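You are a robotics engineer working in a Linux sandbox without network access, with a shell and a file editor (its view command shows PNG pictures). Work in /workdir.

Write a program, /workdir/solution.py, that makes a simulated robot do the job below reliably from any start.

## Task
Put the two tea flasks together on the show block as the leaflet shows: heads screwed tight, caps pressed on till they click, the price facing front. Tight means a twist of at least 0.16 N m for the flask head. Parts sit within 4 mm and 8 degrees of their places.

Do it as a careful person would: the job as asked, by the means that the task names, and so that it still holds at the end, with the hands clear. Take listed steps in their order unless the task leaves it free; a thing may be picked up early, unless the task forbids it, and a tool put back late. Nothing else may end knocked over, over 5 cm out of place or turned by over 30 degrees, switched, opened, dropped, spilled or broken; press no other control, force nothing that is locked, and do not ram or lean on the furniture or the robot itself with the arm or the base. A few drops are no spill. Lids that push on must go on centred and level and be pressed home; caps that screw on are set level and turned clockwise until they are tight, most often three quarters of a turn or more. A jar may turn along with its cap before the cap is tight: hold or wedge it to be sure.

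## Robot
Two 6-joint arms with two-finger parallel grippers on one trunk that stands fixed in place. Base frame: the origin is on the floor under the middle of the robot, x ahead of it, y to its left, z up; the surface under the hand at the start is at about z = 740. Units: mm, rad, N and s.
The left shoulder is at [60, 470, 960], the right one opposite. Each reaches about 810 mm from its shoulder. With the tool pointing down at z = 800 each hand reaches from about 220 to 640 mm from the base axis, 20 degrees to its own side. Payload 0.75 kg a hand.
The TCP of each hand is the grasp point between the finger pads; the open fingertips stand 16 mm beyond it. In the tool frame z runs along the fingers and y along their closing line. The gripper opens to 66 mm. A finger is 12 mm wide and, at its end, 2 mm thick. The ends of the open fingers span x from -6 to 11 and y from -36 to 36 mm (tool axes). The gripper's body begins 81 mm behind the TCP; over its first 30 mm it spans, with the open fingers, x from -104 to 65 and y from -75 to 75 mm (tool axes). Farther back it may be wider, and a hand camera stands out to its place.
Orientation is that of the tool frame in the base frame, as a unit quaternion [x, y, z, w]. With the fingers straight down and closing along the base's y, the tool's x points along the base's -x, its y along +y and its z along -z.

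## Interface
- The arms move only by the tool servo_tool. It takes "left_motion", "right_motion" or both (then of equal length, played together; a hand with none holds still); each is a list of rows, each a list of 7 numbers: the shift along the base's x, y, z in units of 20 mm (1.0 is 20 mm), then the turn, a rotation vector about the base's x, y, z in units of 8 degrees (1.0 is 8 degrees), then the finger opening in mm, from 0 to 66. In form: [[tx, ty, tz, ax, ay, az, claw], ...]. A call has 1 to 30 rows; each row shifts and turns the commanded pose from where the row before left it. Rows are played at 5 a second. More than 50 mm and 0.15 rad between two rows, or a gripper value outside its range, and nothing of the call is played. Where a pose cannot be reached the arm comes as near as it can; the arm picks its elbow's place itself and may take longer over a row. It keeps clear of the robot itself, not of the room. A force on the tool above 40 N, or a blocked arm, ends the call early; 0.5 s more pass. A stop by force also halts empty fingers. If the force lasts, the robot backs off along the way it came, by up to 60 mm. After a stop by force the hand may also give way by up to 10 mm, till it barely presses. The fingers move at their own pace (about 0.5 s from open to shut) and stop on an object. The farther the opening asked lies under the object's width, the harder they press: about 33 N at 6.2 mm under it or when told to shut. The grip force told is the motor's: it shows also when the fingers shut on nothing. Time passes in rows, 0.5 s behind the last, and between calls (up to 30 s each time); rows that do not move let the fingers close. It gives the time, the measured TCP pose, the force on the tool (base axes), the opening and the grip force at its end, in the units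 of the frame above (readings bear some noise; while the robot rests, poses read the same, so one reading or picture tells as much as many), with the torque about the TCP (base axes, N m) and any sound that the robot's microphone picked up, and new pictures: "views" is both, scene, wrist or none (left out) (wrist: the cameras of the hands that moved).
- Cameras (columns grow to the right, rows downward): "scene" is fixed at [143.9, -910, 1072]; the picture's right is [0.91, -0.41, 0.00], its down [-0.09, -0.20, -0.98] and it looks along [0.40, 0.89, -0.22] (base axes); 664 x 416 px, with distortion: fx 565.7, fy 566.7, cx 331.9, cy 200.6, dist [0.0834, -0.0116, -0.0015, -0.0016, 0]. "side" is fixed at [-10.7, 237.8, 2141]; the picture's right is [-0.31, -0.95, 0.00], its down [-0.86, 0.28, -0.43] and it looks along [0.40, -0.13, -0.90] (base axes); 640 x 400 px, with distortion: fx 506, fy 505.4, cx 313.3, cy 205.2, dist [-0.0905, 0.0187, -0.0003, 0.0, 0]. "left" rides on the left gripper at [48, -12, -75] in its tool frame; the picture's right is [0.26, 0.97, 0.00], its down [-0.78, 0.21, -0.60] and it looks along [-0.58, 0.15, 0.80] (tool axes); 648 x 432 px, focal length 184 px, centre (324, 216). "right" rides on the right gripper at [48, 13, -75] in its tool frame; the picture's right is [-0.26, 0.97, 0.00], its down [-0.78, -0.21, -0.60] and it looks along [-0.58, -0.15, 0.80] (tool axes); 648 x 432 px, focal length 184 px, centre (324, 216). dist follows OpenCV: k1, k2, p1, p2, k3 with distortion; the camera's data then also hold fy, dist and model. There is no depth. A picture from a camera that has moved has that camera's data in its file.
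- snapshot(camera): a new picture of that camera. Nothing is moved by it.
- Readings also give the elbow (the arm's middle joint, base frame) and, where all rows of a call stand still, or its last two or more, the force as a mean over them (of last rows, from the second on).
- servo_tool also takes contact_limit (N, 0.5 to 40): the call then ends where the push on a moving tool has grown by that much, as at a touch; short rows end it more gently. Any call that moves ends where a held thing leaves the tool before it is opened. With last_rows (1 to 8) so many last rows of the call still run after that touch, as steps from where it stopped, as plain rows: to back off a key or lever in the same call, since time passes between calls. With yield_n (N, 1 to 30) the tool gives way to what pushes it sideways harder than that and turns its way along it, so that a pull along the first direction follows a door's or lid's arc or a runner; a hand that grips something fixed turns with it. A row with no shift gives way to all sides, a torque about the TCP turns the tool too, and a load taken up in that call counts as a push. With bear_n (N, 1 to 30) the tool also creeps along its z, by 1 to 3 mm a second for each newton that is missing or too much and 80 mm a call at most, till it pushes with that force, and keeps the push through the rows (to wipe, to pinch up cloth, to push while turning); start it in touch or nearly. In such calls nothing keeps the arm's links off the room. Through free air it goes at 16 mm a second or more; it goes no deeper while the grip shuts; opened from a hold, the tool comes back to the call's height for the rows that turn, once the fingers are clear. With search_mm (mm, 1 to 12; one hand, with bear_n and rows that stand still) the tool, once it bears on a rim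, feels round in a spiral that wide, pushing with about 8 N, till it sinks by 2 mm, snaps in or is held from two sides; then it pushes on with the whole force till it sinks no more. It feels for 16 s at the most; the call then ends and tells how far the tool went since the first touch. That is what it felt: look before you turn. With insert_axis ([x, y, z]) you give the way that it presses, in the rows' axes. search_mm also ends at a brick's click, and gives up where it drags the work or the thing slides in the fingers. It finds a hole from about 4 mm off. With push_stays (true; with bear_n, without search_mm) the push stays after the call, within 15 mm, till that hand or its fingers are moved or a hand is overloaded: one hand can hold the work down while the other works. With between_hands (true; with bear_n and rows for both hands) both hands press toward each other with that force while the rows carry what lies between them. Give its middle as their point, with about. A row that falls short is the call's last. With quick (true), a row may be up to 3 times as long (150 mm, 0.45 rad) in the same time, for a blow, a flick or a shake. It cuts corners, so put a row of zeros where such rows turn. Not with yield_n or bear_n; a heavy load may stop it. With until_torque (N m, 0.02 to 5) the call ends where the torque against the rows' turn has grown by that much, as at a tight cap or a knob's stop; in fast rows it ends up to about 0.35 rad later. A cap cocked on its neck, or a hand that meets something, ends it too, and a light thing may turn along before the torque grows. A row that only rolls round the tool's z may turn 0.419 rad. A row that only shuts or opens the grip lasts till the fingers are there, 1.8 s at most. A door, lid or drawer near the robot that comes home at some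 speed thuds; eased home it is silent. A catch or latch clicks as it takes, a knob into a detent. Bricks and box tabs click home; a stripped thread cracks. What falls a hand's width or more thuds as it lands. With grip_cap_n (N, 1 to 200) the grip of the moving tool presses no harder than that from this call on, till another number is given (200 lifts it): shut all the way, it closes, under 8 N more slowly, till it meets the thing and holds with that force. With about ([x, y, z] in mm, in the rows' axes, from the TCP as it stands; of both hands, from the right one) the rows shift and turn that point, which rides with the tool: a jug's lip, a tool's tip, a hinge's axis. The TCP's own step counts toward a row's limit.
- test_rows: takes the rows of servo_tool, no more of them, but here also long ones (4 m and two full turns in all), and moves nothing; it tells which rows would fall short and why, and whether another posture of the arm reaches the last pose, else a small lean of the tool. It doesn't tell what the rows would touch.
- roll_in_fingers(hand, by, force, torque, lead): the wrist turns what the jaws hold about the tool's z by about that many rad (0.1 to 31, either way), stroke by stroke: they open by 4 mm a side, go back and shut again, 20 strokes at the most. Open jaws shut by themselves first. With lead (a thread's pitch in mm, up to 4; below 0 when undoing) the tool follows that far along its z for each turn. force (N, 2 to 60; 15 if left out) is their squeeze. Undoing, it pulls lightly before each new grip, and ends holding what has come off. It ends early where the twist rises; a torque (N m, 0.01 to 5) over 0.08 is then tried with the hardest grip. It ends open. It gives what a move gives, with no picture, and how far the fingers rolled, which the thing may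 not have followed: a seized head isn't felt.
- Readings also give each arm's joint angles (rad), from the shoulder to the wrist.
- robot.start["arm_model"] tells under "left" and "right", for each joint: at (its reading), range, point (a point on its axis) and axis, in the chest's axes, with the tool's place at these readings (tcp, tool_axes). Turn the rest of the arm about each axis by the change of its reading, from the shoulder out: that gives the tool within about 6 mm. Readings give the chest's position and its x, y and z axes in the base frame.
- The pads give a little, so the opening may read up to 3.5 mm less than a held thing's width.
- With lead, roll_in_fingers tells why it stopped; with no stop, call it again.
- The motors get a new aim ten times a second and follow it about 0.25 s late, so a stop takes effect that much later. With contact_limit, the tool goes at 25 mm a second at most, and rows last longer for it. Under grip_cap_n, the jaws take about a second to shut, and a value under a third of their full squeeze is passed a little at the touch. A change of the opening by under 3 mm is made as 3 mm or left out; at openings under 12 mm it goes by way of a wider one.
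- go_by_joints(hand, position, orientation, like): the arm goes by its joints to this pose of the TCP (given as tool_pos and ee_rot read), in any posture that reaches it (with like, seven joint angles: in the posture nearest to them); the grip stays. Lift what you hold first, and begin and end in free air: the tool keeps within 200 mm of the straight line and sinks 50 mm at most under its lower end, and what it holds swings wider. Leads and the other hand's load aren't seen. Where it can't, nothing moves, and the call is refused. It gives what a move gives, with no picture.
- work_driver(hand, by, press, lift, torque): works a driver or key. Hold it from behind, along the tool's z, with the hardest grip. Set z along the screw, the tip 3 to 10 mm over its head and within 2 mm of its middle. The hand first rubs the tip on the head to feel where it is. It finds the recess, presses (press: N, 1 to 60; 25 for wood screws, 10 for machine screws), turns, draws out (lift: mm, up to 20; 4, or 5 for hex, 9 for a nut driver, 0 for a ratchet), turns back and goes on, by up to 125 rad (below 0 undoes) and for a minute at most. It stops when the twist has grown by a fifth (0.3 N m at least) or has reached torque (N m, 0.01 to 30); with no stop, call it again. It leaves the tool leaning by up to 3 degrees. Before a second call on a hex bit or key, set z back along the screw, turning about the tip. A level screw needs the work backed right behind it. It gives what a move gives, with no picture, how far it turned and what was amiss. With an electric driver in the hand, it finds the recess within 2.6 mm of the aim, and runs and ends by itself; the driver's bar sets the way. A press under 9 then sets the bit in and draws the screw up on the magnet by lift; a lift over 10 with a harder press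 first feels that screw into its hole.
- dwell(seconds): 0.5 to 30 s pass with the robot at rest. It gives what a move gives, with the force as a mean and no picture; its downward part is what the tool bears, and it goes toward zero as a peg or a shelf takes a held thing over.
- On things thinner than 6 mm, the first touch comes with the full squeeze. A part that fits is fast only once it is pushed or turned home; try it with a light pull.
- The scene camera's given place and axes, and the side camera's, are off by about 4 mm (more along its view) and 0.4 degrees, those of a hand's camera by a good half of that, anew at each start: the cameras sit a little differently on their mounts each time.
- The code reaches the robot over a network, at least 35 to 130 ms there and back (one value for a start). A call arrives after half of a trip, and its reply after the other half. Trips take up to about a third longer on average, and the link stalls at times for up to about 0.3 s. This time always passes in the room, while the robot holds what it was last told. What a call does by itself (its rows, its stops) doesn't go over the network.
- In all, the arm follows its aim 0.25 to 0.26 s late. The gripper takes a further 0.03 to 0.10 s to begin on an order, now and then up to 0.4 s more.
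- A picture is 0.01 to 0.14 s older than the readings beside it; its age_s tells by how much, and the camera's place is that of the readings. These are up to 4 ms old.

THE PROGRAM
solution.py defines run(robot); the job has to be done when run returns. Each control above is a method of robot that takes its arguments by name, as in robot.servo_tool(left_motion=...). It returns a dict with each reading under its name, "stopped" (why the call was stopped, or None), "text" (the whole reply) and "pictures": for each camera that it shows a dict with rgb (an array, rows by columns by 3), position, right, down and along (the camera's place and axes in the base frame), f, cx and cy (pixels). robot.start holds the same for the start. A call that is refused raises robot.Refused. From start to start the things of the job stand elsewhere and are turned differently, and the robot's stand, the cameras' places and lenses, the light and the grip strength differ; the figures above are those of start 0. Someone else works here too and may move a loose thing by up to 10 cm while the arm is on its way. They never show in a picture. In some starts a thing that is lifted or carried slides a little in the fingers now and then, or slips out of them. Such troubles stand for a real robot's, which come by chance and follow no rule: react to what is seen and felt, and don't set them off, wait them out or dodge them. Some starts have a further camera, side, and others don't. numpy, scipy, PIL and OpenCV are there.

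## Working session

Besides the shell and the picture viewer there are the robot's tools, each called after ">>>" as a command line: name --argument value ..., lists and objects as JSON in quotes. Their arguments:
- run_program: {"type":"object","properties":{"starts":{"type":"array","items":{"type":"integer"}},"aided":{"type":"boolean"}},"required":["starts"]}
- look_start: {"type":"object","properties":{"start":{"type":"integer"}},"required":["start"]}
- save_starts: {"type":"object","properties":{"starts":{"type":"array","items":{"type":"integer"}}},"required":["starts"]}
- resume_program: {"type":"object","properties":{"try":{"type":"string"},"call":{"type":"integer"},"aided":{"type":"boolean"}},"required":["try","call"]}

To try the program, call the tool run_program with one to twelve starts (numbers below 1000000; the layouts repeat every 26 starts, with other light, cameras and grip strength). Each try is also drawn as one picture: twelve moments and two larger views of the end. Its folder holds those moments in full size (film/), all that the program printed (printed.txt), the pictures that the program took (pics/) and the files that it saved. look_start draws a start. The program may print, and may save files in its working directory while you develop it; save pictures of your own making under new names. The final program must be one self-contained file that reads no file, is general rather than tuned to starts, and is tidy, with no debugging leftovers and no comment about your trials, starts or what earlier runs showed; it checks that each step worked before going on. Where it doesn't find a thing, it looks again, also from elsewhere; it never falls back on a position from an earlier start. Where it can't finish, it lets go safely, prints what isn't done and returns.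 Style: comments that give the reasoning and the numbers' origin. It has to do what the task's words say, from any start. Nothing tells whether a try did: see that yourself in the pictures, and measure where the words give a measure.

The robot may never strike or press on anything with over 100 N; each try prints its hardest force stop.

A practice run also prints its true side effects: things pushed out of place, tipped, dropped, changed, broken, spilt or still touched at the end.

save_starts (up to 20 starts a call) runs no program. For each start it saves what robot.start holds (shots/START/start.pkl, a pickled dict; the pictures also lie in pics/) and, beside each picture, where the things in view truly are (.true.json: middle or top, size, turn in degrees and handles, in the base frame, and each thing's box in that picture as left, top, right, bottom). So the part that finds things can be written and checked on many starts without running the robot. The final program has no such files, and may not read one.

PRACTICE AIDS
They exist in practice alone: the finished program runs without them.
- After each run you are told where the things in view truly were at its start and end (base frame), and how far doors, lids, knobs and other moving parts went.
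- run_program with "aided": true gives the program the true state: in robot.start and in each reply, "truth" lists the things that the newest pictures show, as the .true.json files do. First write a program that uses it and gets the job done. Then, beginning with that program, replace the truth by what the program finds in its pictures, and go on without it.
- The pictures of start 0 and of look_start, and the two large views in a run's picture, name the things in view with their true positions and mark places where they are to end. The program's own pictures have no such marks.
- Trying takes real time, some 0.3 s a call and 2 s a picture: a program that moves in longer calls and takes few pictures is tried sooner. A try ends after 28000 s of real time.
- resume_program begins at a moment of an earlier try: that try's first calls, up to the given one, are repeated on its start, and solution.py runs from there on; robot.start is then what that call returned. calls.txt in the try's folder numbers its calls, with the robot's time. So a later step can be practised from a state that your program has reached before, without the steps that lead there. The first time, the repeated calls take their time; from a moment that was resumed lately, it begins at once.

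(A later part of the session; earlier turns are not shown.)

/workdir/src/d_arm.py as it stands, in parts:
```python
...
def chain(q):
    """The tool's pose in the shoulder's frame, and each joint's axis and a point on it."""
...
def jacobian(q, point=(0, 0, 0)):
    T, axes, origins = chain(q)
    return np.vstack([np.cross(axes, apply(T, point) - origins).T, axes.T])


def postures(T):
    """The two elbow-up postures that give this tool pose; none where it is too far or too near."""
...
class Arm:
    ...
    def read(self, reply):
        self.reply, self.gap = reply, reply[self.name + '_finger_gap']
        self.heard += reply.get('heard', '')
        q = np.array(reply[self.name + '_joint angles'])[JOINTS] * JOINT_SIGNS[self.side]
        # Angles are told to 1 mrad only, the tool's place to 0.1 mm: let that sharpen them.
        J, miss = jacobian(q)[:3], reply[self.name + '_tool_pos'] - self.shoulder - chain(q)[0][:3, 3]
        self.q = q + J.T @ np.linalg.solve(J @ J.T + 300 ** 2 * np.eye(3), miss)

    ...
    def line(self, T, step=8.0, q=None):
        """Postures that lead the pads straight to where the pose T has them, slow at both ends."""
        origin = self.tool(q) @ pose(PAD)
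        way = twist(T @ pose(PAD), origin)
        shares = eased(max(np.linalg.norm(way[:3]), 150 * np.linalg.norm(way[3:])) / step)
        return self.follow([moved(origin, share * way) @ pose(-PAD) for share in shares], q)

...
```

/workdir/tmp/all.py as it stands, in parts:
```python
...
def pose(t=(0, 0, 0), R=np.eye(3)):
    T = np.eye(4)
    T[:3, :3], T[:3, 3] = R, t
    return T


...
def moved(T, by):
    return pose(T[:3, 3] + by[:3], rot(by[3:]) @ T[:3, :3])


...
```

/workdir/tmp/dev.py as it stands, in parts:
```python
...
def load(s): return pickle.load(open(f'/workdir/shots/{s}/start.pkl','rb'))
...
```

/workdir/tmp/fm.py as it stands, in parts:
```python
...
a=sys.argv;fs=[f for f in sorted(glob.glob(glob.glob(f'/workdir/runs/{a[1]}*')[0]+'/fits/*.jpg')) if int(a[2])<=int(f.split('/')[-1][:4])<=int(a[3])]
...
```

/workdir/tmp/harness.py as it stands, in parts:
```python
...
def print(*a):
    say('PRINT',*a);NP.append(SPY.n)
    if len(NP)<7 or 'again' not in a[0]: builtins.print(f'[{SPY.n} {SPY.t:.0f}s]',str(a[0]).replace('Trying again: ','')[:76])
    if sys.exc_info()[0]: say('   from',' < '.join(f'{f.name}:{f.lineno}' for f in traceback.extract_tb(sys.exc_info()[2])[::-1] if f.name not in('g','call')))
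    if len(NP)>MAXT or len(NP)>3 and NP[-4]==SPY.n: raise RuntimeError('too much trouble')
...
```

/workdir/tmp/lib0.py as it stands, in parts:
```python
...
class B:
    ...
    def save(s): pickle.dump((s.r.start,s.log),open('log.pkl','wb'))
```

```bash
cd /workdir; cat tmp/t27.py; cat tmp/fm.py | head -20; python3 tmp/fm.py 030_start79 284 302 5; python3 - <<'E'
import pickle,numpy as np
np.set_printoptions(precision=3,suppress=True,linewidth=200)
L=pickle.load(open('/workdir/runs/030_start79/log.pkl','rb'))
for n,name,k,r in L:
    if 817<=n<=860 and name!='snapshot':
        print(n,len(k.get('right_motion',[])),np.array(r['right_joint angles'])[[0,1,3,4,5,6]],r['right_tool_pos'],r['right_contact_force'],[a for a in r if 'reach' in a or 'short' in a])
for c in (815,843,870,897):
    st=pickle.load(open(f'/workdir/runs/030_start79/ck/{c}.pkl','rb'));a=st['arms'][-1];print(c,a['extra_lag'],a['order']-a['q'])
E
```

```text
# offline replay of a look: run, checkpoint, snapshot call
exec(open('/workdir/tmp/dev.py').read())
def job_at(run,ck,n=None):
    d=glob.glob(f'/workdir/runs/{run}*')[0]
    st=pickle.load(open(f'{d}/ck/{ck}.pkl','rb'));log=pickle.load(open(d+'/log.pkl','rb'))
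    class R:
        Refused=KeyError
        start=load(0)
        def snapshot(s,camera): return {'pictures':{camera:run_pic(run,s.n)}}
    r=R();job=Job(r,np.eye(4));by={p.name:p for p in job.parts.values()}
    for nm,dd in st['parts'].items(): vars(by[nm]).update(dd)
    job.platform.T=st['platform'];job.block=st['block']
    for k,dd in st['arms'].items(): vars(job.arms[k]).update(dd);job.arms[k].held=by.get(dd['held'])
    def goto(n):
        r.n=n;last=[x for m,name,k,x in log if m<n and name!='snapshot'][-1]
        for a in job.arms.values(): a.read(last)
        job.truth=[x for m,name,k,x in log if m<=n and x.get('truth')][-1]['truth'] if any(x.get('truth') for m,name,k,x in log) else None
    job.goto=goto;job.KIT=st['KIT']
    if n: goto(n)
    return job
if __name__=='__main__' and sys.argv[0].endswith('t27.py'):
    job=job_at('022_start26',64,66);arm=job.arms[-1]
    print(np.sqrt(np.diag(arm.P))/Arm.DOUBT, arm.x/Arm.DOUBT)
    x,P=arm.x.copy(),arm.P.copy();ims=[]
    for stages in (((6,True),(3,False)),((14,True),(6,True),(3,False)),((20,True),(8,True),(3,False)),((12,False),(6,False),(3,False))):
        arm.x,arm.P=x.copy(),P.copy()
        p=arm.snapshot();arm.x[18:],arm.P[18:],arm.P[:,18:]=0,0,0;arm.P[18:,18:]=np.diag(arm.DOUBT[18:]**2)
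        t0=arm.tool()
        f=arm.learn(p,lambda x:arm.tool(p.q,x)@arm.mount(x),[BOARD]+job.show_block(),job.coloured()+FITTINGS,stages)
        print(stages,f.support,f.count,f.a,twist(arm.tool(),t0)*[1,1,1,57,57,57],np.sqrt(np.diag(f.covariance)))
        ims.append(show(p,[BOARD]+job.show_block(),job.coloured()+FITTINGS))
    grid(ims,2)
import sys,glob,cv2,numpy as np
# fm.py run first last [cols]: montage of logged fits
a=sys.argv;fs=[f for f in sorted(glob.glob(glob.glob(f'/workdir/runs/{a[1]}*')[0]+'/fits/*.jpg')) if int(a[2])<=int(f.split('/')[-1][:4])<=int(a[3])]
cols=int(a[4]) if len(a)>4 else 4;W=330
m=np.zeros((W*((len(fs)+cols-1)//cols),W*cols,3),np.uint8)
for k,f in enumerate(fs):
    i=cv2.imread(f);s=W/max(i.shape);i=cv2.resize(i,None,fx=s,fy=s,interpolation=cv2.INTER_AREA)[:W,:W];m[k//cols*W:k//cols*W+i.shape[0],k%cols*W:k%cols*W+i.shape[1]]=i
cv2.imwrite('/workdir/tmp/m.png',m)
817 11 [ 0.618  0.595  1.164 -0.098  0.733  0.127] [583.4, -113.4, 960.2] [-8.9, -7.2, -0.2] []
819 7 [ 0.62   0.618  1.206 -0.117  0.667  0.147] [585.0, -113.9, 937.3] [2.3, 3.4, 4.9] []
821 3 [ 0.618  0.618  1.215 -0.152  0.649  0.185] [588.6, -116.9, 936.7] [0.4, 0.0, 3.0] []
822 13 [ 0.618  0.607  1.222 -0.136  0.639  0.168] [587.2, -115.3, 940.8] [2.4, 2.3, 5.4] []
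823 3 [ 0.618  0.609  1.222 -0.148  0.637  0.178] [588.3, -116.3, 939.5] [-7.8, -5.7, 1.3] []
824 3 [ 0.618  0.611  1.222 -0.155  0.627  0.18 ] [590.0, -116.2, 940.6] [4.2, 2.3, 4.4] []
826 3 [ 0.618  0.611  1.223 -0.157  0.628  0.183] [589.6, -116.4, 939.9] [-2.4, -1.5, 1.8] []
827 3 [ 0.618  0.611  1.223 -0.157  0.628  0.183] [589.5, -116.5, 939.5] [-3.3, -1.2, 0.3] []
828 3 [ 0.618  0.611  1.223 -0.157  0.628  0.183] [589.7, -116.7, 939.2] [-3.1, -1.7, 1.0] []
829 3 [ 0.616  0.611  1.223 -0.157  0.63   0.185] [589.7, -116.8, 939.0] [-7.2, -5.3, 0.0] []
831 3 [ 0.616  0.613  1.223 -0.157  0.63   0.185] [589.7, -116.8, 938.8] [-7.0, -5.0, 1.6] []
832 13 [ 0.614  0.614  1.21  -0.12   0.658  0.152] [587.0, -115.5, 938.9] [2.0, 2.2, 5.1] []
833 3 [ 0.614  0.62   1.21  -0.136  0.648  0.168] [589.6, -116.5, 937.5] [1.3, 0.7, 4.8] []
834 12 [ 0.614  0.616  1.21  -0.124  0.658  0.155] [587.3, -116.6, 937.9] [3.5, 3.1, 5.3] []
835 7 [ 0.614  0.62   1.222 -0.133  0.632  0.164] [588.7, -116.6, 933.6] [4.0, 3.9, 9.9] []
837 5 [ 0.614  0.62   1.225 -0.136  0.628  0.171] [588.9, -116.9, 932.8] [5.4, 4.3, 9.0] []
838 14 [ 0.618  0.616  1.23  -0.14   0.628  0.173] [586.9, -115.9, 932.7] [15.6, 9.7, 1.2] []
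840 4 [ 0.616  0.618  1.23  -0.138  0.618  0.173] [588.3, -115.4, 932.9] [-5.0, -2.4, 6.1] []
841 14 [ 0.616  0.614  1.232 -0.131  0.621  0.164] [586.9, -115.3, 933.8] [15.1, 10.3, 0.7] []
843 6 [ 0.62   0.592  1.204 -0.129  0.674  0.164] [585.3, -115.6, 953.4] [-1.3, -1.0, -8.4] []
844 5 [ 0.576  0.661  1.025  0.068  0.902 -0.166] [586.1, -115.1, 955.7] [-18.5, -11.6, -3.3] []
846 6 [ 0.576  0.684  1.054  0.07   0.852 -0.169] [588.1, -114.5, 935.4] [4.0, 3.3, 5.9] []
848 14 [ 0.576  0.682  1.052  0.075  0.855 -0.175] [587.3, -114.5, 936.3] [3.6, 3.2, 5.4] []
849 14 [ 0.574  0.688  1.044  0.068  0.866 -0.168] [588.3, -115.3, 935.3] [3.9, 2.4, 6.2] []
850 14 [ 0.579  0.688  1.047  0.073  0.86  -0.175] [587.0, -112.6, 935.6] [5.3, 2.5, 4.7] []
851 14 [ 0.574  0.684  1.044  0.077  0.86  -0.175] [588.6, -114.3, 938.0] [3.4, 3.8, 5.1] []
853 13 [ 0.578  0.686  1.042  0.07   0.866 -0.171] [587.1, -113.0, 937.3] [4.3, 1.8, 5.4] []
854 13 [ 0.576  0.689  1.037  0.072  0.878 -0.169] [587.2, -114.8, 935.8] [3.2, 3.8, 5.5] []
855 14 [ 0.578  0.688  1.037  0.066  0.874 -0.166] [587.2, -113.5, 937.2] [4.7, 1.8, 5.5] []
856 13 [ 0.574  0.686  1.044  0.072  0.867 -0.175] [587.7, -115.1, 936.4] [4.3, 3.0, 5.9] []
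858 15 [ 0.578  0.693  1.03   0.07   0.885 -0.173] [587.2, -114.4, 935.4] [6.0, 4.0, 6.4] []
859 14 [ 0.576  0.689  1.03   0.068  0.885 -0.171] [587.8, -115.3, 937.4] [4.2, 2.8, 4.8] []
860 14 [ 0.574  0.693  1.03   0.063  0.883 -0.164] [589.0, -116.5, 935.3] [5.7, 3.1, 5.3] []
815 {1: array([ 0.004,  0.003, -0.015,  0.   ,  0.015,  0.   ]), -1: array([ 0.004,  0.012, -0.016,  0.   ,  0.018,  0.   ])} [ 0.005 -0.034 -0.011  0.001  0.016  0.011]
843 {1: array([ 0.001,  0.018, -0.03 ,  0.   ,  0.02 ,  0.   ]), -1: array([-0.002,  0.018, -0.03 ,  0.   ,  0.026,  0.   ])} [-0.002 -0.032 -0.053  0.01   0.021 -0.015]
870 {1: array([-0.002,  0.018, -0.03 ,  0.   ,  0.024,  0.   ]), -1: array([-0.002,  0.019, -0.03 ,  0.   ,  0.025,  0.   ])} [-0.    -0.032 -0.054  0.001  0.02   0.001]
897 {1: array([-0.001,  0.03 , -0.03 ,  0.   ,  0.03 ,  0.   ]), -1: array([-0.001,  0.03 , -0.03 ,  0.   ,  0.03 ,  0.   ])} [ 0.001  0.027 -0.096 -0.     0.045  0.001]
```

View /workdir/tmp/m.png

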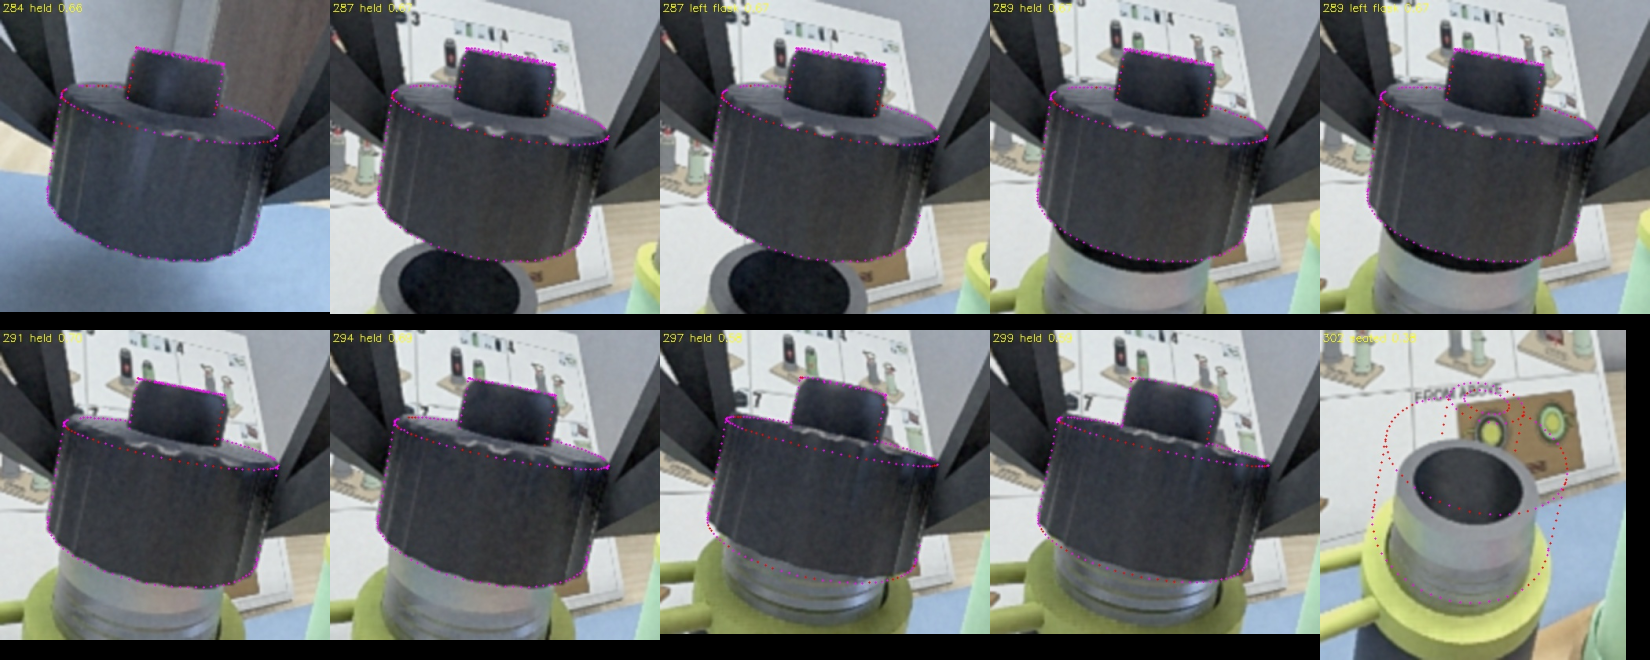

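```bash
cd /workdir; python3 - <<'E'
import pickle,numpy as np
np.set_printoptions(precision=3,suppress=True,linewidth=200)
L=pickle.load(open('/workdir/runs/030_start79/log.pkl','rb'))
for n,name,k,r in L:
    if 286<=n<=303:
        if name!='snapshot': print(n,len(k.get('left_motion',[])),r['left_tool_pos'],r['left_contact_force'],r['left_finger_gap'],r.get('heard'))
        else: print(n,[(t['name'][-6:],t['centre'],t['tilt'],t['foot_top_z']) for t in r.get('truth',[]) if t['name'] in('flask head','tea strainer','tea flask') and t['centre'][1]>0])
for n,name,k,r in L:
    if n==348: print([(t['name'][-6:],t['centre'],t['tilt'],t['foot_top_z']) for t in r.get('truth',[]) if t['name'] in('flask head',)])
E
grep -h "held.*z8[89][0-9]$" runs/030_start*/dev.txt | grep "gap 5[01]" | awk '{print $(NF-1),$NF}' | sort | uniq -c | sort -k3,3 -k1,1nr | awk '{printf "%s x%s %s; ",$3,$1,$2}'
```

```text
286 23 [595.8, 15.9, 941.2] [3.3, -2.5, 5.2] 50.6 None
287 [(' flask', [592.0, 9.0, 829.0], 0, [764.0, 894.0]), ('rainer', [592.0, 10.0, 877.0], 0, [852.0, 902.0]), ('k head', [593.0, 7.0, 943.0], 1, [924.0, 962.0])]
288 7 [596.1, 16.7, 924.1] [3.6, -1.5, 4.8] 50.6 None
289 [(' flask', [592.0, 9.0, 829.0], 0, [764.0, 894.0]), ('rainer', [592.0, 10.0, 877.0], 0, [852.0, 902.0]), ('k head', [593.0, 7.0, 926.0], 1, [907.0, 945.0])]
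290 8 [598.0, 15.4, 916.8] [10.6, -7.0, 9.5] 50.6 None
291 [(' flask', [592.0, 9.0, 829.0], 0, [764.0, 894.0]), ('rainer', [593.0, 9.0, 877.0], 0, [852.0, 902.0]), ('k head', [595.0, 6.0, 919.0], 4, [898.0, 940.0])]
292 5 [598.1, 15.4, 916.5] [6.4, -5.2, 7.6] 50.6 None
293 14 [597.8, 15.7, 916.5] [14.3, -13.4, 0.2] 50.6 None
294 [(' flask', [592.0, 9.0, 829.0], 0, [764.0, 894.0]), ('rainer', [593.0, 10.0, 877.0], 0, [852.0, 902.0]), ('k head', [595.0, 6.0, 919.0], 5, [897.0, 940.0])]
295 5 [597.4, 18.0, 910.0] [-3.3, 2.8, 1.5] 50.6 None
296 14 [596.2, 16.1, 907.9] [18.6, -15.9, -3.2] 50.6 None
297 [(' flask', [592.0, 9.0, 829.0], 0, [764.0, 894.0]), ('rainer', [593.0, 8.0, 877.0], 0, [852.0, 902.0]), ('k head', [594.0, 5.0, 910.0], 10, [886.0, 935.0])]
298 4 [596.2, 16.6, 907.2] [19.0, -16.9, -1.2] 50.6 None
299 [(' flask', [592.0, 9.0, 829.0], 0, [764.0, 894.0]), ('rainer', [593.0, 8.0, 877.0], 0, [852.0, 902.0]), ('k head', [594.0, 6.0, 909.0], 10, [885.0, 933.0])]
300 1 [596.7, 16.9, 907.7] [-5.7, 6.3, -1.5] 65.6 thud
301 12 [581.0, 29.7, 957.7] [16.4, -14.5, -0.9] 65.6 None
302 [(' flask', [591.0, 9.0, 829.0], 0, [764.0, 894.0]), ('rainer', [592.0, 9.0, 877.0], 0, [852.0, 902.0]), ('k head', [243.0, 355.0, 766.0], 90, [730.0, 802.0])]
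303 23 [554.9, 16.4, 948.8] [-2.0, 5.6, 3.0] 65.6 None
[('k head', [243.0, 355.0, 766.0], 90, [730.0, 802.0]), ('k head', [643.0, -430.0, 766.0], 0, [748.0, 785.0])]
z885 x1 5/10; z886 x1 5/10; z886 x1 5/6; z887 x1 0/1; z887 x1 1/2; z887 x1 2/2; z887 x1 2/3; z887 x1 3/1; z887 x1 3/3; z887 x1 5/5; z888 x6 0/0; z888 x4 1/1; z888 x1 1/0; z890 x1 0/0; z891 x1 0/1; z891 x1 1/1; z891 x1 6/6; z892 x2 0/0; z892 x1 5/6; z893 x1 0/0; z893 x1 1/0; z894 x2 1/0; z894 x2 1/2; z894 x1 0/0; z894 x1 0/1; z894 x1 2/2; z895 x2 0/0; z895 x1 1/1; z896 x1 1/0; z896 x1 1/1; z896 x1 2/1; z897 x1 0/0; z897 x1 2/5; z897 x1 3/4; z898 x1 2/4; 
```

```bash
cd /workdir; python3 - <<'E'
import pickle,numpy as np,glob,os
np.set_printoptions(precision=0,suppress=True,linewidth=200)
for d in sorted(glob.glob('/workdir/runs/030_start*')):
    cs=sorted(int(os.path.basename(f)[:-4]) for f in glob.glob(d+'/ck/*.pkl'))
    if not cs: continue
    for s in (1,-1):
        o=[];last=None
        for c in cs:
            a=pickle.load(open(f'{d}/ck/{c}.pkl','rb'))['arms'][s];v=int(round(1000*(a['extra_lag'][1][2]+a['extra_lag'][-1][2])/2))
            if v!=last: o.append(f'{c}:{v}' if last is None or abs(v-last)>5 else str(v))
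            last=v
        print(d[-3:],s,' '.join(o))
E
```

```text
100 1 20:0 -1 2 0 -1 3 4 5 8 5 3 -2 -4 -5 290:1 3 2 438:8 5 3 6 643:-2 0 3
100 -1 20:-2 1 -2 -7 -3 1 -1 -5 -4 -3 -2 -6 -7 450:-21 464:-13 588:-27 605:-18 657:-7 677:-14 -15 -12
103 1 20:1 0 -2 1 4 2 7 196:1 4 267:-2 -4 -2 -3 -1 -6 -7 -8 494:-14 -13 660:-7 -9 689:-21 -17 756:-10 779:-27
103 -1 20:4 0 1 0 -3 121:3 0 -3 177:3 -1 -4 -3 2 330:-5 507:1 645:8 10 701:4 722:18 15 10
t79 1 20:-5 32:1 -4 -2 -4 -5 -2 -6 -7 -10 -7 -4 -5 0 -3 340:19 348:2 1 0 576:-11 -10 -7 782:-15 -16 -15
t79 -1 20:0 -2 104:-9 -7 -6 197:-18 -21 219:-15 249:-8 268:-24 274:-15 -17 -13 609:-24 755:-30 767:-24 815:-16 843:-30
t83 1 20:0 -3 -1 0 103:-7 -11 134:-5 174:-17 -15 -13 -11 -16 -11 290:-4 -5 0 657:-9 -6 -5
t83 -1 20:-2 0 1 -2 -3 -2 -7 -8 -3 276:-11 -9 446:-3 -1 475:-13 619:-6 -4 687:6 704:-3 716:-9 735:-1 748:-7
t84 1 20:1 0 35:6 48:-2 1 -1 -4 -5 -4 -1 0 1 0 240:8 6 5 3 5 3 646:13 16 21 729:1 756:20 775:-3 780:3 -2 1 -2 -6 -3 -4 0 -3 -2
t84 -1 20:-3 75:6 5 141:-4 1 -1 195:-30 218:-15 -14 252:-5 -4 -9 457:-3 601:-23 -19 676:4 692:-19 -18 -13 -14
t86 1 20:3 34:-3 -4 -5 -4 98:2 4 134:-3 -8 -13 -10 -9 -7 -4 -5 -4 -3 -6 -3 -4 -5 -3
t86 -1 20:-2 3 -1 -3 -8 -10 -8 -13 194:-7 -9
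t87 1 20:1 31:-6 -8 -6 -2 -1 -6 167:3 1 202:7 6 7 6 8 7 8 3 5 2 3
t87 -1 20:-1 -2 -6 -5 -2 -1 -2 235:-11 -7 -3 -1 488:-7 616:2 1 3 0 -2 1
t88 1 20:2 33:-4 -6 -5 -2 -4 -2 -1 -6 -5 -3 -4 -3 313:6 1 0 -1 3 660:17 673:3 5 1
t88 -1 20:1 -3 -1 -2 2 136:-8 -6 -8 220:1 -4 1 -1 288:5 0 1 -2 -1 1 -3 -5 -8 -4 -5
t89 1 20:3 4 3 2 3 -2 1 4 3 2 -2 -7 -8 304:4 2 468:-5 -3 1 0 -2 -1 -2
t89 -1 20:-2 72:-10 -6 -5 137:-11 -8 178:2 -2 -5 -4 252:19 254:11 267:1 292:9 304:3 4 0 -1 -5 -9 675:-1 2 1 3 5 6
t93 1 20:-4 32:3 56:-6 -9 -4 0
t93 -1 20:-3 -1 0 -3 -1 -4 139:-10 -6 -7
t98 1 20:-1 -2 -1 -2 0 138:-8 -7 -6 249:20 24 296:30 302:21 316:2 -1 -5 -2 0 -4 -9 -6 839:0
t98 -1 20:-1 1 0 -3 -1 -3 -4 -7 -3 264:-11 296:-2 -3 -2 533:-13 -18 -22 736:-16 776:-4 803:-14 820:-1 839:-10 860:-21
t99 1 20:0 -1 -3 -2 -5 -4 1 135:-5 147:1 -1 0 -2 -3 241:3 -2 375:-20 -16 542:-3 -6 -11 -9 741:-18 -17
t99 -1 20:1 -1 1 2 110:-6 -8 -5 -8 -4 213:-10 229:-2 -3 -6 397:-12 523:-3 -1 -5 -2 -1
```

```bash
cd /workdir; cat > tmp/t47.py <<'E'
exec(open('/workdir/tmp/dev.py').read())
import pickle
run,name,a,b=sys.argv[1],sys.argv[2],int(sys.argv[3]),int(sys.argv[4]);side=1 if name=='left' else -1
L=pickle.load(open(glob.glob(f'/workdir/runs/{run}*')[0]+'/log.pkl','rb'));sh=SHOULDER*[1,side,1];C=None
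np.set_printoptions(precision=0,suppress=True,linewidth=200)
for n,nm,k,r in L:
    if nm=='snapshot': continue
    q=np.array(r[name+'_joint angles'])[JOINTS]*JOINT_SIGNS[side];mx=0;lim=9
    if nm=='go_by_joints' and k['hand']==name: C=pose(np.array(k['position'])-sh,Rotation.from_quat(k['orientation']).as_matrix())
    elif name+'_motion' in k:
        for row in k[name+'_motion']:
            C=moved(C,np.r_[np.array(row[:3])*20,np.array(row[3:6])*8*DEG]);mx=max(mx,np.linalg.norm(C[:3,3]-HAND*C[:3,2]))
        if r['stopped'] or any('out of reach' in x for x in r): C=chain(q)[0]
    else: continue
    if a<=n<=b:
        o=min(postures(C),key=lambda p:np.abs(p-q).sum(),default=q*np.nan)
        print(n,len(k.get(name+'_motion',[])),f'{r["time_s"]:.1f}','q',(q*100),'o-q',1000*(o-q),'C-T',C[:3,3]-chain(q)[0][:3,3],f'reach {mx:.0f}','F',np.array(r[name+'_contact_force']))
E
python3 tmp/t47.py 030_start84 right 160 205
```

```text
180 30 308.1 q [  44.   87.   79.   68.  171. -184.] o-q [ -6.  17. -68.  23.  40.  12.] C-T [ 4.  1. 13.] reach 585 F [-24. -11.  -3.]
181 7 310.1 q [  44.  103.   88.   68.  149. -201.] o-q [ -0.   0. -18.  10.  20.   3.] C-T [0. 2. 7.] reach 586 F [7. 3. 4.]
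183 8 312.5 q [  45.  107.   89.   68.  148. -204.] o-q [ -0.   6. -45.  14.  35.   7.] C-T [ 3.  4. 11.] reach 574 F [-21. -10.   3.]
185 12 315.7 q [  45.  108.   87.   68.  149. -204.] o-q [ -4.   4. -41.  17.  22.   2.] C-T [ 6.  3. 11.] reach 576 F [-18.  -9.   4.]
186 14 319.1 q [  45.  108.   87.   68.  149. -205.] o-q [ -5.   6. -45.  17.  28.   9.] C-T [ 6.  3. 11.] reach 577 F [-8. -4.  4.]
187 3 320.3 q [  45.  108.   87.   68.  149. -205.] o-q [ -5.   6. -45.  13.  30.  13.] C-T [ 6.  2. 11.] reach 577 F [-2. -1.  2.]
188 3 321.5 q [  45.  108.   87.   68.  149. -205.] o-q [ -5.   6. -45.  14.  30.  13.] C-T [ 5.  2. 11.] reach 577 F [-2. -1.  3.]
189 5 323.1 q [  46.  110.   88.   68.  147. -206.] o-q [ -1.   6. -36.  14.  29.   9.] C-T [3. 3. 9.] reach 574 F [-4. -3.  3.]
191 3 324.4 q [  46.  110.   88.   69.  147. -206.] o-q [ -1.   9. -52.  17.  26.   8.] C-T [ 6.  6. 11.] reach 575 F [-20. -11.   6.]
192 3 325.6 q [  46.  111.   87.   69.  147. -206.] o-q [ -3.   2. -36.  18.  15.  -0.] C-T [ 6.  4. 11.] reach 575 F [-11.  -7.   6.]
193 3 327.6 q [  46.  111.   87.   69.  147. -206.] o-q [ -3.   0. -34.  16.  13.  -0.] C-T [ 7.  4. 11.] reach 575 F [-21. -12.   8.]
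194 7 329.6 q [  46.  104.   88.   68.  150. -204.] o-q [ -1. -44. -29.  11.  28.  15.] C-T [ 7.  5. 33.] reach 575 F [16.  8. -7.]
196 30 336.6 q [ 61.  86.  69.  33. 111. -59.] o-q [ -1. -31. -24.   6.  -1.   7.] C-T [ 3.  3. 31.] reach 592 F [11.  8.  1.]
197 13 339.9 q [ 67.  90.  74.  22.  82. -20.] o-q [ -2. -13.   1.  11. -17. -10.] C-T [ 3.  1. 11.] reach 589 F [8. 5. 5.]
199 4 341.5 q [ 67.  89.  79.  20.  76. -18.] o-q [ -2. -55.  -4.  13. -14.  -7.] C-T [ 3.  3. 42.] reach 583 F [25. 18.  0.]
201 3 342.9 q [ 67.  89.  81.  20.  75. -18.] o-q [ -2. -49. -18.  13.  -2. -12.] C-T [ 3.  3. 42.] reach 580 F [24. 19. -0.]
202 3 344.1 q [ 67.  89.  80.  20.  74. -18.] o-q [ -2. -48. -10.  14.  -9. -14.] C-T [ 3.  3. 39.] reach 580 F [21. 15.  1.]
203 3 345.3 q [ 67.  88.  80.  20.  77. -18.] o-q [ -4. -46. -15.  10. -11. -10.] C-T [ 5.  2. 40.] reach 580 F [-9. -6. -6.]
204 3 346.5 q [ 67.  88.  80.  20.  75. -18.] o-q [ -4. -46. -13.  13. -12. -12.] C-T [ 5.  2. 40.] reach 580 F [ 5.  4. -3.]
```

```bash
cd /workdir; cat > tmp/t48.py <<'E'
exec(open('/workdir/tmp/dev.py').read())
import pickle
from PIL import Image,ImageDraw
cases=[('030_start79','right'),('030_start100','right'),('030_start103','left'),('030_start84','right'),('030_start98','right')]
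im=Image.new('RGB',(1500,200*len(cases)),'white');d=ImageDraw.Draw(im)
for i,(run,name) in enumerate(cases):
    side=1 if name=='left' else -1
    L=pickle.load(open(glob.glob(f'/workdir/runs/{run}*')[0]+'/log.pkl','rb'));sh=SHOULDER*[1,side,1];C=None;out=[]
    for n,nm,k,r in L:
        if nm=='snapshot': continue
        q=np.array(r[name+'_joint angles'])[JOINTS]*JOINT_SIGNS[side];mx=0;ev=0;q2=0
        if nm=='go_by_joints' and k['hand']==name: C=pose(np.array(k['position'])-sh,Rotation.from_quat(k['orientation']).as_matrix());ev=1
        elif name+'_motion' in k:
            for row in k[name+'_motion']:
                C=moved(C,np.r_[np.array(row[:3])*20,np.array(row[3:6])*8*DEG]);mx=max(mx,np.linalg.norm(C[:3,3]-HAND*C[:3,2]))
            if r['stopped'] or any('out of reach' in x for x in r): C=chain(q)[0];ev=1
        else: continue
        w=np.r_[r[name+'_contact_force'],1000*np.array(r[name+'_torque'])];tau=jacobian(q).T@w/1000
        o=q-tau/STIFFNESS
        rad=np.linalg.norm(C[:3,3]-HAND*C[:3,2])-np.linalg.norm(chain(o)[2][3])
        out.append((n,rad,mx,ev,np.linalg.norm(chain(q)[2][3])))
    y0=200*i+120;d.line([(0,y0),(1500,y0)],fill='gray');d.line([(0,y0-50),(1500,y0-50)],fill='lightgray');d.text((0,200*i),run+name,fill='black')
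    for j,(n,rad,mx,ev,rq) in enumerate(out):
        x=j*1500/len(out);d.ellipse([x-2,y0-10*rad-2,x+2,y0-10*rad+2],fill='red' if mx>590 else 'blue' if rq>550 else 'green')
        if ev: d.line([(x,y0-100),(x,y0+60)],fill='orange')
        if j%20==0: d.text((x,y0+60),str(n),fill='black')
im.save('/workdir/tmp/m.png')
E
python3 tmp/t48.py
```

```text
(no output)
```

View /workdir/tmp/m.png

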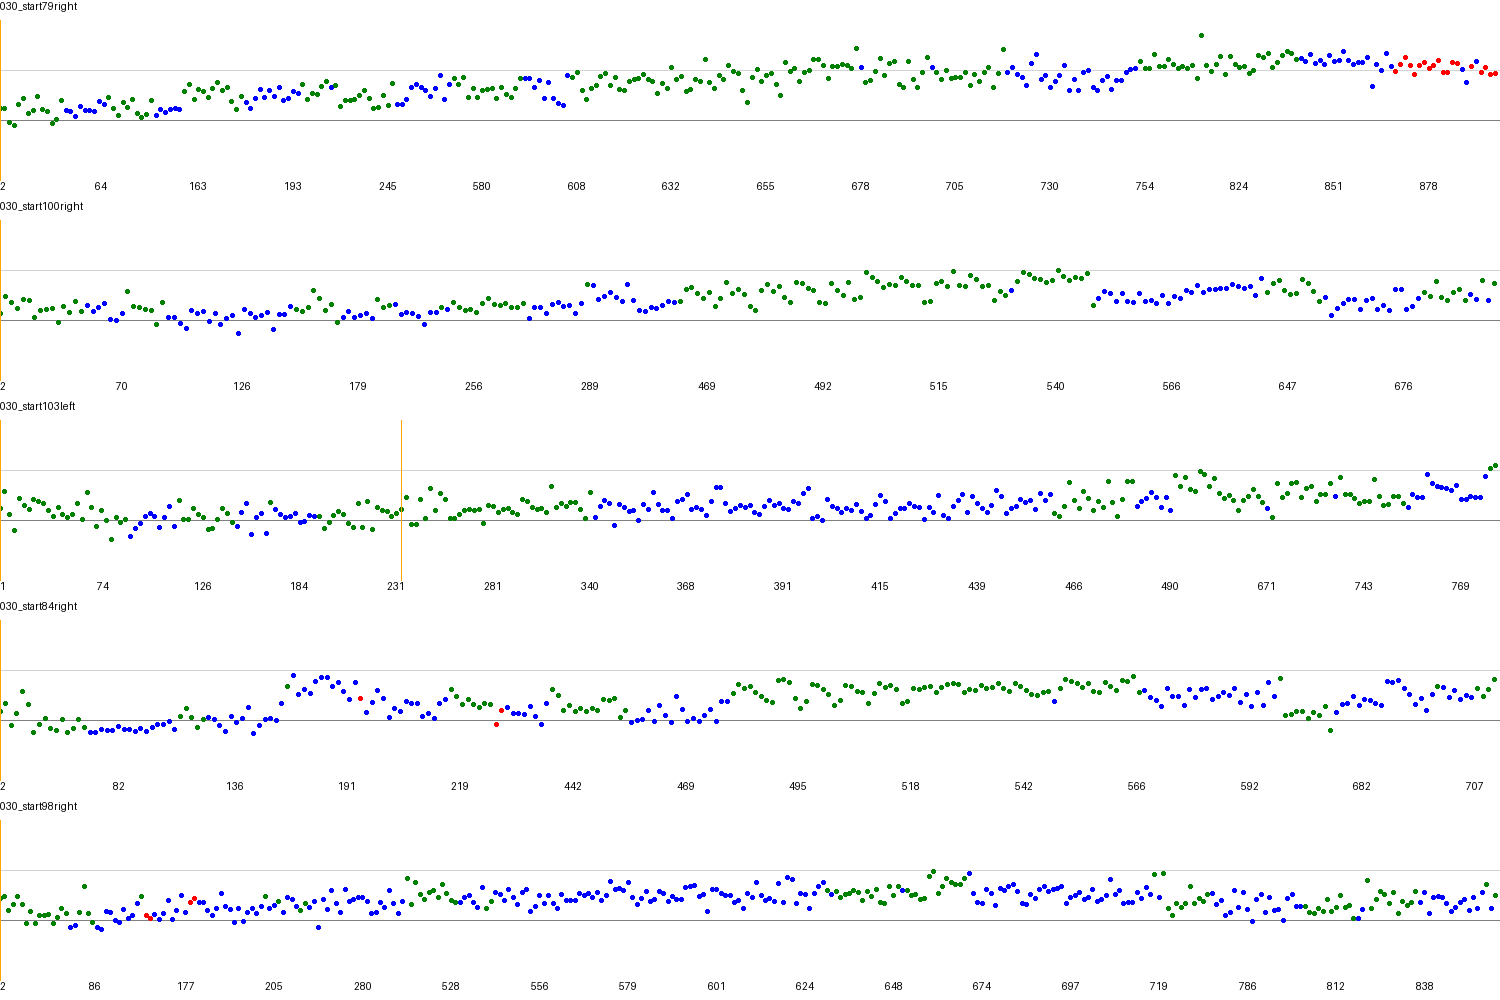

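```bash
cd /workdir; cat > tmp/t49.py <<'E'
exec(open('/workdir/tmp/dev.py').read())
import pickle
cases=[('030_start79','right'),('030_start100','right'),('030_start103','left'),('030_start84','right'),('030_start98','right'),('030_start83','left')]
def disc(run,name,f,g=lambda C:C):
    side=1 if name=='left' else -1
    L=pickle.load(open(glob.glob(f'/workdir/runs/{run}*')[0]+'/log.pkl','rb'));sh=SHOULDER*[1,side,1];C=None;out=[]
    for n,nm,k,r in L:
        if nm=='snapshot': continue
        q=np.array(r[name+'_joint angles'])[JOINTS]*JOINT_SIGNS[side]
        if nm=='go_by_joints' and k['hand']==name: C=pose(np.array(k['position'])-sh,Rotation.from_quat(k['orientation']).as_matrix())
        elif name+'_motion' in k:
            for row in k[name+'_motion']:
                row=f(np.array(row[:6]));C=moved(C,np.r_[row[:3]*20,row[3:6]*8*DEG])
            C=g(C)
            if r['stopped'] or any('out of reach' in x for x in r): C=chain(q)[0]
        else: continue
        w=np.r_[r[name+'_contact_force'],1000*np.array(r[name+'_torque'])];tau=jacobian(q).T@w/1000
        o=q-tau/STIFFNESS
        out.append(np.linalg.norm(C[:3,3]-HAND*C[:3,2])-np.linalg.norm(chain(o)[2][3]))
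    out=np.array(out);return f'{out.mean():.1f}/{out.std():.1f}'
for nm,f in dict(exact=lambda r:r,r2=lambda r:r.round(2),r3=lambda r:r.round(3),r4=lambda r:r.round(4),dead=lambda r:np.r_[r[:3],r[3:]*(np.linalg.norm(r[3:])>1e-2)],dead3=lambda r:np.r_[r[:3],r[3:]*(np.linalg.norm(r[3:])>3e-2)]).items():
    print(nm,[disc(*c,f) for c in cases])
print('pos.1',[disc(*c,lambda r:r,lambda C:pose((C[:3,3]).round(1),Rotation.from_quat(Rotation.from_matrix(C[:3,:3]).as_quat().round(3)).as_matrix())) for c in cases])
E
python3 tmp/t49.py; sed -n 3,4p runs/030_start79/calls.txt | cut -c1-400
```

```text
exact ['3.8/1.7', '2.1/1.3', '1.4/1.3', '1.7/1.5', '2.0/1.1', '1.3/0.9']
r2 ['5.2/3.2', '2.5/2.6', '3.0/2.9', '-3.7/2.9', '1.2/2.9', '0.5/1.4']
r3 ['3.5/1.6', '2.3/1.2', '1.5/1.3', '1.2/1.4', '1.6/1.0', '1.2/0.9']
r4 ['3.8/1.7', '2.0/1.3', '1.4/1.3', '1.7/1.5', '2.0/1.1', '1.3/0.9']
dead ['2.4/1.6', '0.8/2.0', '0.5/1.6', '3.3/2.6', '-1.3/2.5', '1.8/1.4']
dead3 ['3.6/13.1', '1.7/2.1', '2.9/3.0', '10.0/9.6', '-6.5/7.4', '6.0/7.7']
pos.1 ['2.4/1.6', '1.4/1.6', '0.6/1.5', '2.5/2.2', '1.7/1.0', '1.6/1.4']
3 5.9 s servo_tool
4 6.0 s snapshot
```

```bash
cd /workdir; awk -F'[][ ]' '$2>=712 && $2<=790' runs/030_start84/dev.txt | cut -c1-170 | grep -v "spot\|from" | head -48; python3 tmp/fm.py 030_start84 735 756 6
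```

```text
[713 1202s]  rest price sign True 0.87/1 e-t [ 0.7  0.2 -1.1] tilt 0/0 yaw -0/-90 z748
[715 1204s]  rest price sign True 0.88/1 e-t [ 0.8  0.2 -1.2] tilt 1/0 yaw 0/-90 z748
[719 1209s]   settle 4 [-5.9 -4.3 -2.7] [-1.1  2.3 -0.3]
[721 1211s]  rest price sign True 0.64/2 e-t [-0.2  0.4 -0.8] tilt 1/5 yaw -0/-90 z748
[726 1218s]   settle 4 [-5.9 -5.1 -5. ] [-1.7  1.8 -0.2]
[729 1221s]  held  0.57/6 gap 57.4 pad [ 6.4  5.5 41.5] e-t [ 1.3 -5.7 -1.4] tilt 1/2 yaw 0/-89 z775
[729 1221s] == price sign  ['left'] pics 189
[731 1224s]  held  0.66/6 gap 57.4 pad [ 3.   5.7 43.8] e-t [ 3.8 -6.1 -3. ] tilt 2/1 yaw 0/-90 z798
[733 1226s]  held  0.68/1 gap 57.4 pad [ 1.9  6.8 44.4] e-t [ 4.4 -6.9 -3.2] tilt 1/3 yaw -0/-90 z783
[737 1231s]   settle 4 [-8.6 -3.  -4.3] [-1.7  2.2 -0.4]
[738 1231s]  held  0.68/1 gap 57.4 pad [ 1.5  7.  44.6] e-t [ 5.2 -6.7 -3.4] tilt 2/4 yaw 0/-90 z785
[742 1236s]   settle 4 [-7.5 -2.5 -5.1] [-1.5  1.3 -0.3]
[743 1236s]  held  0.66/6 gap 57.4 pad [ 1.5  7.4 44.6] e-t [ 4.9 -7.2 -3.6] tilt 2/4 yaw 0/-90 z785
[747 1241s]   settle 4 [-7.8 -3.2 -7.2] [-1.8  1.6 -0.5]
[749 1244s]  held  0.69/1 gap 57.4 pad [ 1.6  7.7 44.6] e-t [ 4.7 -7.5 -3.5] tilt 4/6 yaw 0/-89 z771
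[752 1248s]  seated price sign False 0.31/12 (array([-4.8,  3.1, -1. ]), np.float64(1.8)) si(1,14 z772 y-87 t90)
[752 1248s] PRINT Trying again: the price sign does not sit right.
[756 1257s] == price sign  [] pics 195
[758 1258s]  seated price sign False 0.00/12 False si(1,14 z772 y-87 t90)
[760 1262s]  seated price sign False 0.00/12 False si(1,14 z772 y-87 t90)
[762 1266s]  seated price sign False 0.36/12 (array([ 4. , -0.3,  0.5]), np.float64(0.7)) si(1,14 z772 y-87 t90)
[764 1272s]  seated price sign False 0.00/12 False si(1,14 z772 y-87 t90)
[766 1278s]  seated price sign False 0.11/12 (array([-1.1, -0.6,  0.5]), np.float64(1.4)) si(1,14 z772 y-87 t90)
[768 1286s]  seated price sign False 0.00/12 False si(1,14 z772 y-87 t90)
[770 1295s]  seated price sign False 0.43/12 (array([ 1.6, -4.2,  0.4]), np.float64(1.0)) si(1,14 z772 y-87 t90)
[773 1301s]  seated price sign False 0.00/12 False si(1,14 z772 y-87 t90)
[775 1306s]  seated price sign False 0.00/12 False si(1,14 z772 y-87 t90)
[775 1306s] == price sign  [] pics 204
[778 1314s]  block 0.86 [0.4 0.2 0. ] 0.06980941326233794 [(array([ -0.5,   0. , 760. ]), -90.0)]
[778 1314s]  inspect left [-99.6  90.6 197.6] 0.83
[778 1314s]  plan left price sign to [-43.8   0.2 760. ] cost 0.4 tilt 30 world tilt 30 az -11 [-8.1  7.9 13.2  4.8  6.3 -9.6]
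[780 1318s]  rest price sign False 0.32/12 e-t [-15.5  10.6   9.3] tilt 0/90 yaw -11/-87 z772
[780 1318s] == price sign  [] pics 206
[782 1324s]  seated price sign False 0.00/12 False si(1,14 z772 y-87 t90)
[784 1327s]  seated price sign False 0.00/12 False si(1,14 z772 y-87 t90)
[786 1332s]  seated price sign False 0.44/12 (array([4.6, 0.4, 0.2]), np.float64(1.1)) si(1,14 z772 y-87 t90)
[788 1338s]  seated price sign False 0.00/12 False si(1,14 z772 y-87 t90)
[790 1344s]  seated price sign False 0.11/12 (array([ 1.2, -0.5,  0.4]), np.float64(1.5)) si(1,14 z772 y-87 t90)
```

View /workdir/tmp/m.png

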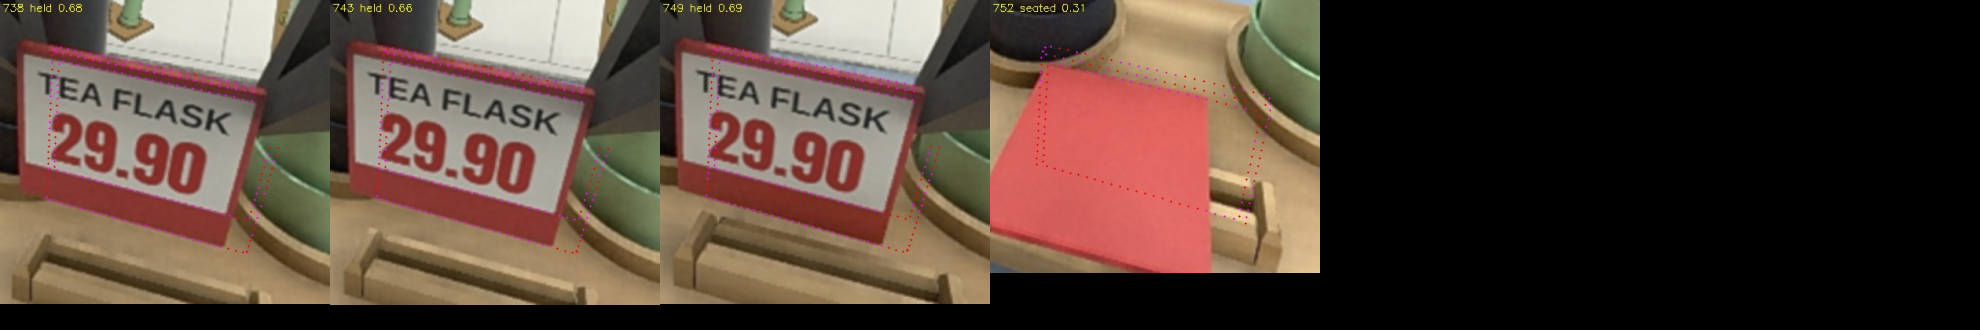

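```bash
cd /workdir; awk -F'[][ ]' '$2>=612 && $2<=712' runs/030_start84/dev.txt | cut -c1-260 | grep  "!\|PRINT\|from\|==\|settle\|plan" | head -30; python3 tmp/t47.py 030_start84 left 612 626;  python3 tmp/t47.py 030_start84 left 708 720; python3 - <<'E'
import pickle,numpy as np
np.set_printoptions(precision=3,suppress=True,linewidth=200)
for c in (646,729):
    st=pickle.load(open(f'/workdir/runs/030_start84/ck/{c}.pkl','rb'));a=st['arms'][1];print(c,a['extra_lag'],a['order']-a['q'])
E
```

```text
[617 1055s]   settle 4 [-0.8  1.7  0.5] [-0.  -0.3  0.4]
[620 1059s] == left cap  ['left'] pics 165
[621 1062s]    ! servo_tool None [('left hand out of reach, approached as far as the arm can', "row 7 (row 7: the arm can't take that pose from this posture; short by 19.0 mm and 0.017 rad)")]
[621 1062s] PRINT Trying again: the left arm stopped: left hand out of reach, approached as far as the arm can.
[621 1062s]    from servo:272 < play:261 < travel:199 < hover:217 < insert:134 < advance:339 < work:391
[621 1062s] == left cap  ['left'] pics 165
[629 1076s]   settle 4 [-1.7 -1.5 -0.2] [-0.   0.4 -0. ]
[634 1081s]   settle 4 [-1.5 -1.5  0.4] [-0.1  0.4 -0.1]
[639 1086s]   settle 4 [-1.2 -1.8  1.5] [-0.1  0.2 -0.1]
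[646 1093s] == left cap placed [] pics 172
[654 1104s]   settle 4 [-0.5  0.1  0.3] [-0.3 -0.2  0.1]
[659 1110s]    ! servo_tool None [('heard', 'snap')]
[662 1114s] == right cap  [] pics 173
[663 1118s]  plan right right cap to [ 16.1 -61.5 909.8] cost 3.7 tilt 45 world tilt 45 az 20 [ 3.4  5.  23.2  0.4 -5.   1. ]
[669 1134s]   settle 2 [-0.6 -1.   2. ] [ 0.1 -1.  -0.2]
[673 1138s]   settle 1 [-0.2 -1.2  0.5] [ 0.1 -0.  -0.8]
[676 1142s] == right cap  ['right'] pics 177
[684 1160s]   settle 3 [-0.3  0.1  1.9] [0.1 0.1 0. ]
[692 1168s] == right cap placed [] pics 183
[700 1179s]   settle 4 [-1.   0.2  1.6] [ 0.  -0.2  0.2]
[705 1184s]    ! servo_tool None [('heard', 'snap')]
[708 1188s] == price sign  [] pics 184
[711 1197s]  plan left price sign to [-43.8   0.3 760. ] cost 0.4 tilt 25 world tilt 25 az -0 [ -9.8   7.6  13.9   5.    7.8 -13. ]
613 4 1050.4 q [ -9.  44. 237.  16. -40. -11.] o-q [ -3.  -4.  -6. -17.  -5.  20.] C-T [ 4. -1.  4.] reach 283 F [-6.  1.  8.]
614 3 1051.6 q [ -9.  44. 237.  14. -39.  -9.] o-q [ -7.  -4.  -1. -25.  -7.  22.] C-T [ 2. -1.  3.] reach 283 F [-7.  2.  6.]
615 3 1052.8 q [ -9.  44. 237.  15. -39. -10.] o-q [-5. -6. -1. -4.  1.  3.] C-T [ 1. -2.  2.] reach 283 F [-5.  0.  4.]
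616 3 1054.0 q [ -9.  44. 237.  16. -39. -10.] o-q [ -5.  -6.  -1. -23.  -0.  17.] C-T [ 2. -1.  3.] reach 283 F [-6.  0.  5.]
617 3 1055.2 q [ -9.  44. 236.  16. -39. -10.] o-q [ -5.  -7.   1. -23.   1.  17.] C-T [ 1. -0.  2.] reach 283 F [-5.  0.  5.]
618 3 1057.2 q [ -9.  44. 236.  15. -39.  -9.] o-q [ -5.  -7.   1. -13.   3.   9.] C-T [ 0. -1.  2.] reach 283 F [0. 1. 6.]
619 6 1059.0 q [ -9.  34. 237.  19. -32. -14.] o-q [ -5. -42.   4.   3.   8.  -5.] C-T [ 3. -2. 15.] reach 282 F [  8.  -1. -12.]
621 30 1061.6 q [ -9.  11. 230.  23.  -0. -19.] o-q [ 0. -0.  0. -0. -0. -0.] C-T [0. 0. 0.] reach 527 F [ 1.  2. -8.]
622 22 1066.8 q [-61.  56. 120.   9.  63. -15.] o-q [-9. 10.  3. -9. 11.  3.] C-T [-6. -4. -9.] reach 531 F [-12.  10.  -3.]
624 12 1070.0 q [-62.  57. 126.  12.  54. -18.] o-q [ -7.  15.   7. -14.  14.  11.] C-T [ -6.  -2. -15.] reach 531 F [ 2. -1.  5.]
626 8 1072.4 q [-61.  57. 128.  11.  53. -18.] o-q [-5. 16.  6. -3. 12. -2.] C-T [ -5.  -1. -15.] reach 522 F [ 1. -2.  4.]
710 18 1197.0 q [-70.  46. 151.  -3.  63.   4.] o-q [-11.  25.   2.  -1.   4.  -4.] C-T [ -6.  -3. -16.] reach 485 F [-3.  3.  2.]
712 18 1201.6 q [-100.   67.  141.   52.   88. -130.] o-q [  4.  29.  -1. -42. -24.  23.] C-T [ -5.  -2. -17.] reach 517 F [ 2. -3.  4.]
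714 7 1203.7 q [-100.   69.  142.   54.   84. -132.] o-q [  4.  29.  -9. -45. -28.  23.] C-T [ -3.  -5. -15.] reach 498 F [-6.  9.  3.]
716 3 1205.1 q [-100.   69.  141.   56.   83. -134.] o-q [  4.  27.  -8. -44. -26.  22.] C-T [ -3.  -4. -14.] reach 498 F [-3.  4.  4.]
717 3 1206.2 q [-100.   70.  141.   56.   83. -134.] o-q [  4.  25.  -8. -47. -25.  26.] C-T [ -4.  -5. -13.] reach 498 F [-6. 10.  3.]
718 3 1207.5 q [-100.   70.  141.   56.   82. -135.] o-q [  3.  25.  -8. -50. -25.  29.] C-T [ -5.  -5. -14.] reach 498 F [-4.  5.  2.]
719 3 1208.6 q [-100.   70.  141.   56.   82. -134.] o-q [  3.  25.  -8. -43. -26.  28.] C-T [ -4.  -5. -13.] reach 498 F [-5.  6.  3.]
720 8 1210.8 q [ -99.   74.  141.   57.   79. -136.] o-q [  5.  27. -16. -56. -23.  39.] C-T [ -3.  -5. -13.] reach 501 F [-7.  9.  4.]
646 {1: array([-0.005,  0.023,  0.011,  0.   ,  0.012,  0.   ]), -1: array([-0.005,  0.012,  0.015,  0.   ,  0.021,  0.   ])} [-0.008 -0.035  0.018 -0.009  0.008  0.009]
729 {1: array([ 0.   ,  0.03 , -0.003,  0.   , -0.013,  0.   ]), -1: array([-0.005,  0.029,  0.005,  0.   , -0.02 ,  0.   ])} [ 0.003 -0.024 -0.005 -0.04  -0.017  0.024]
```

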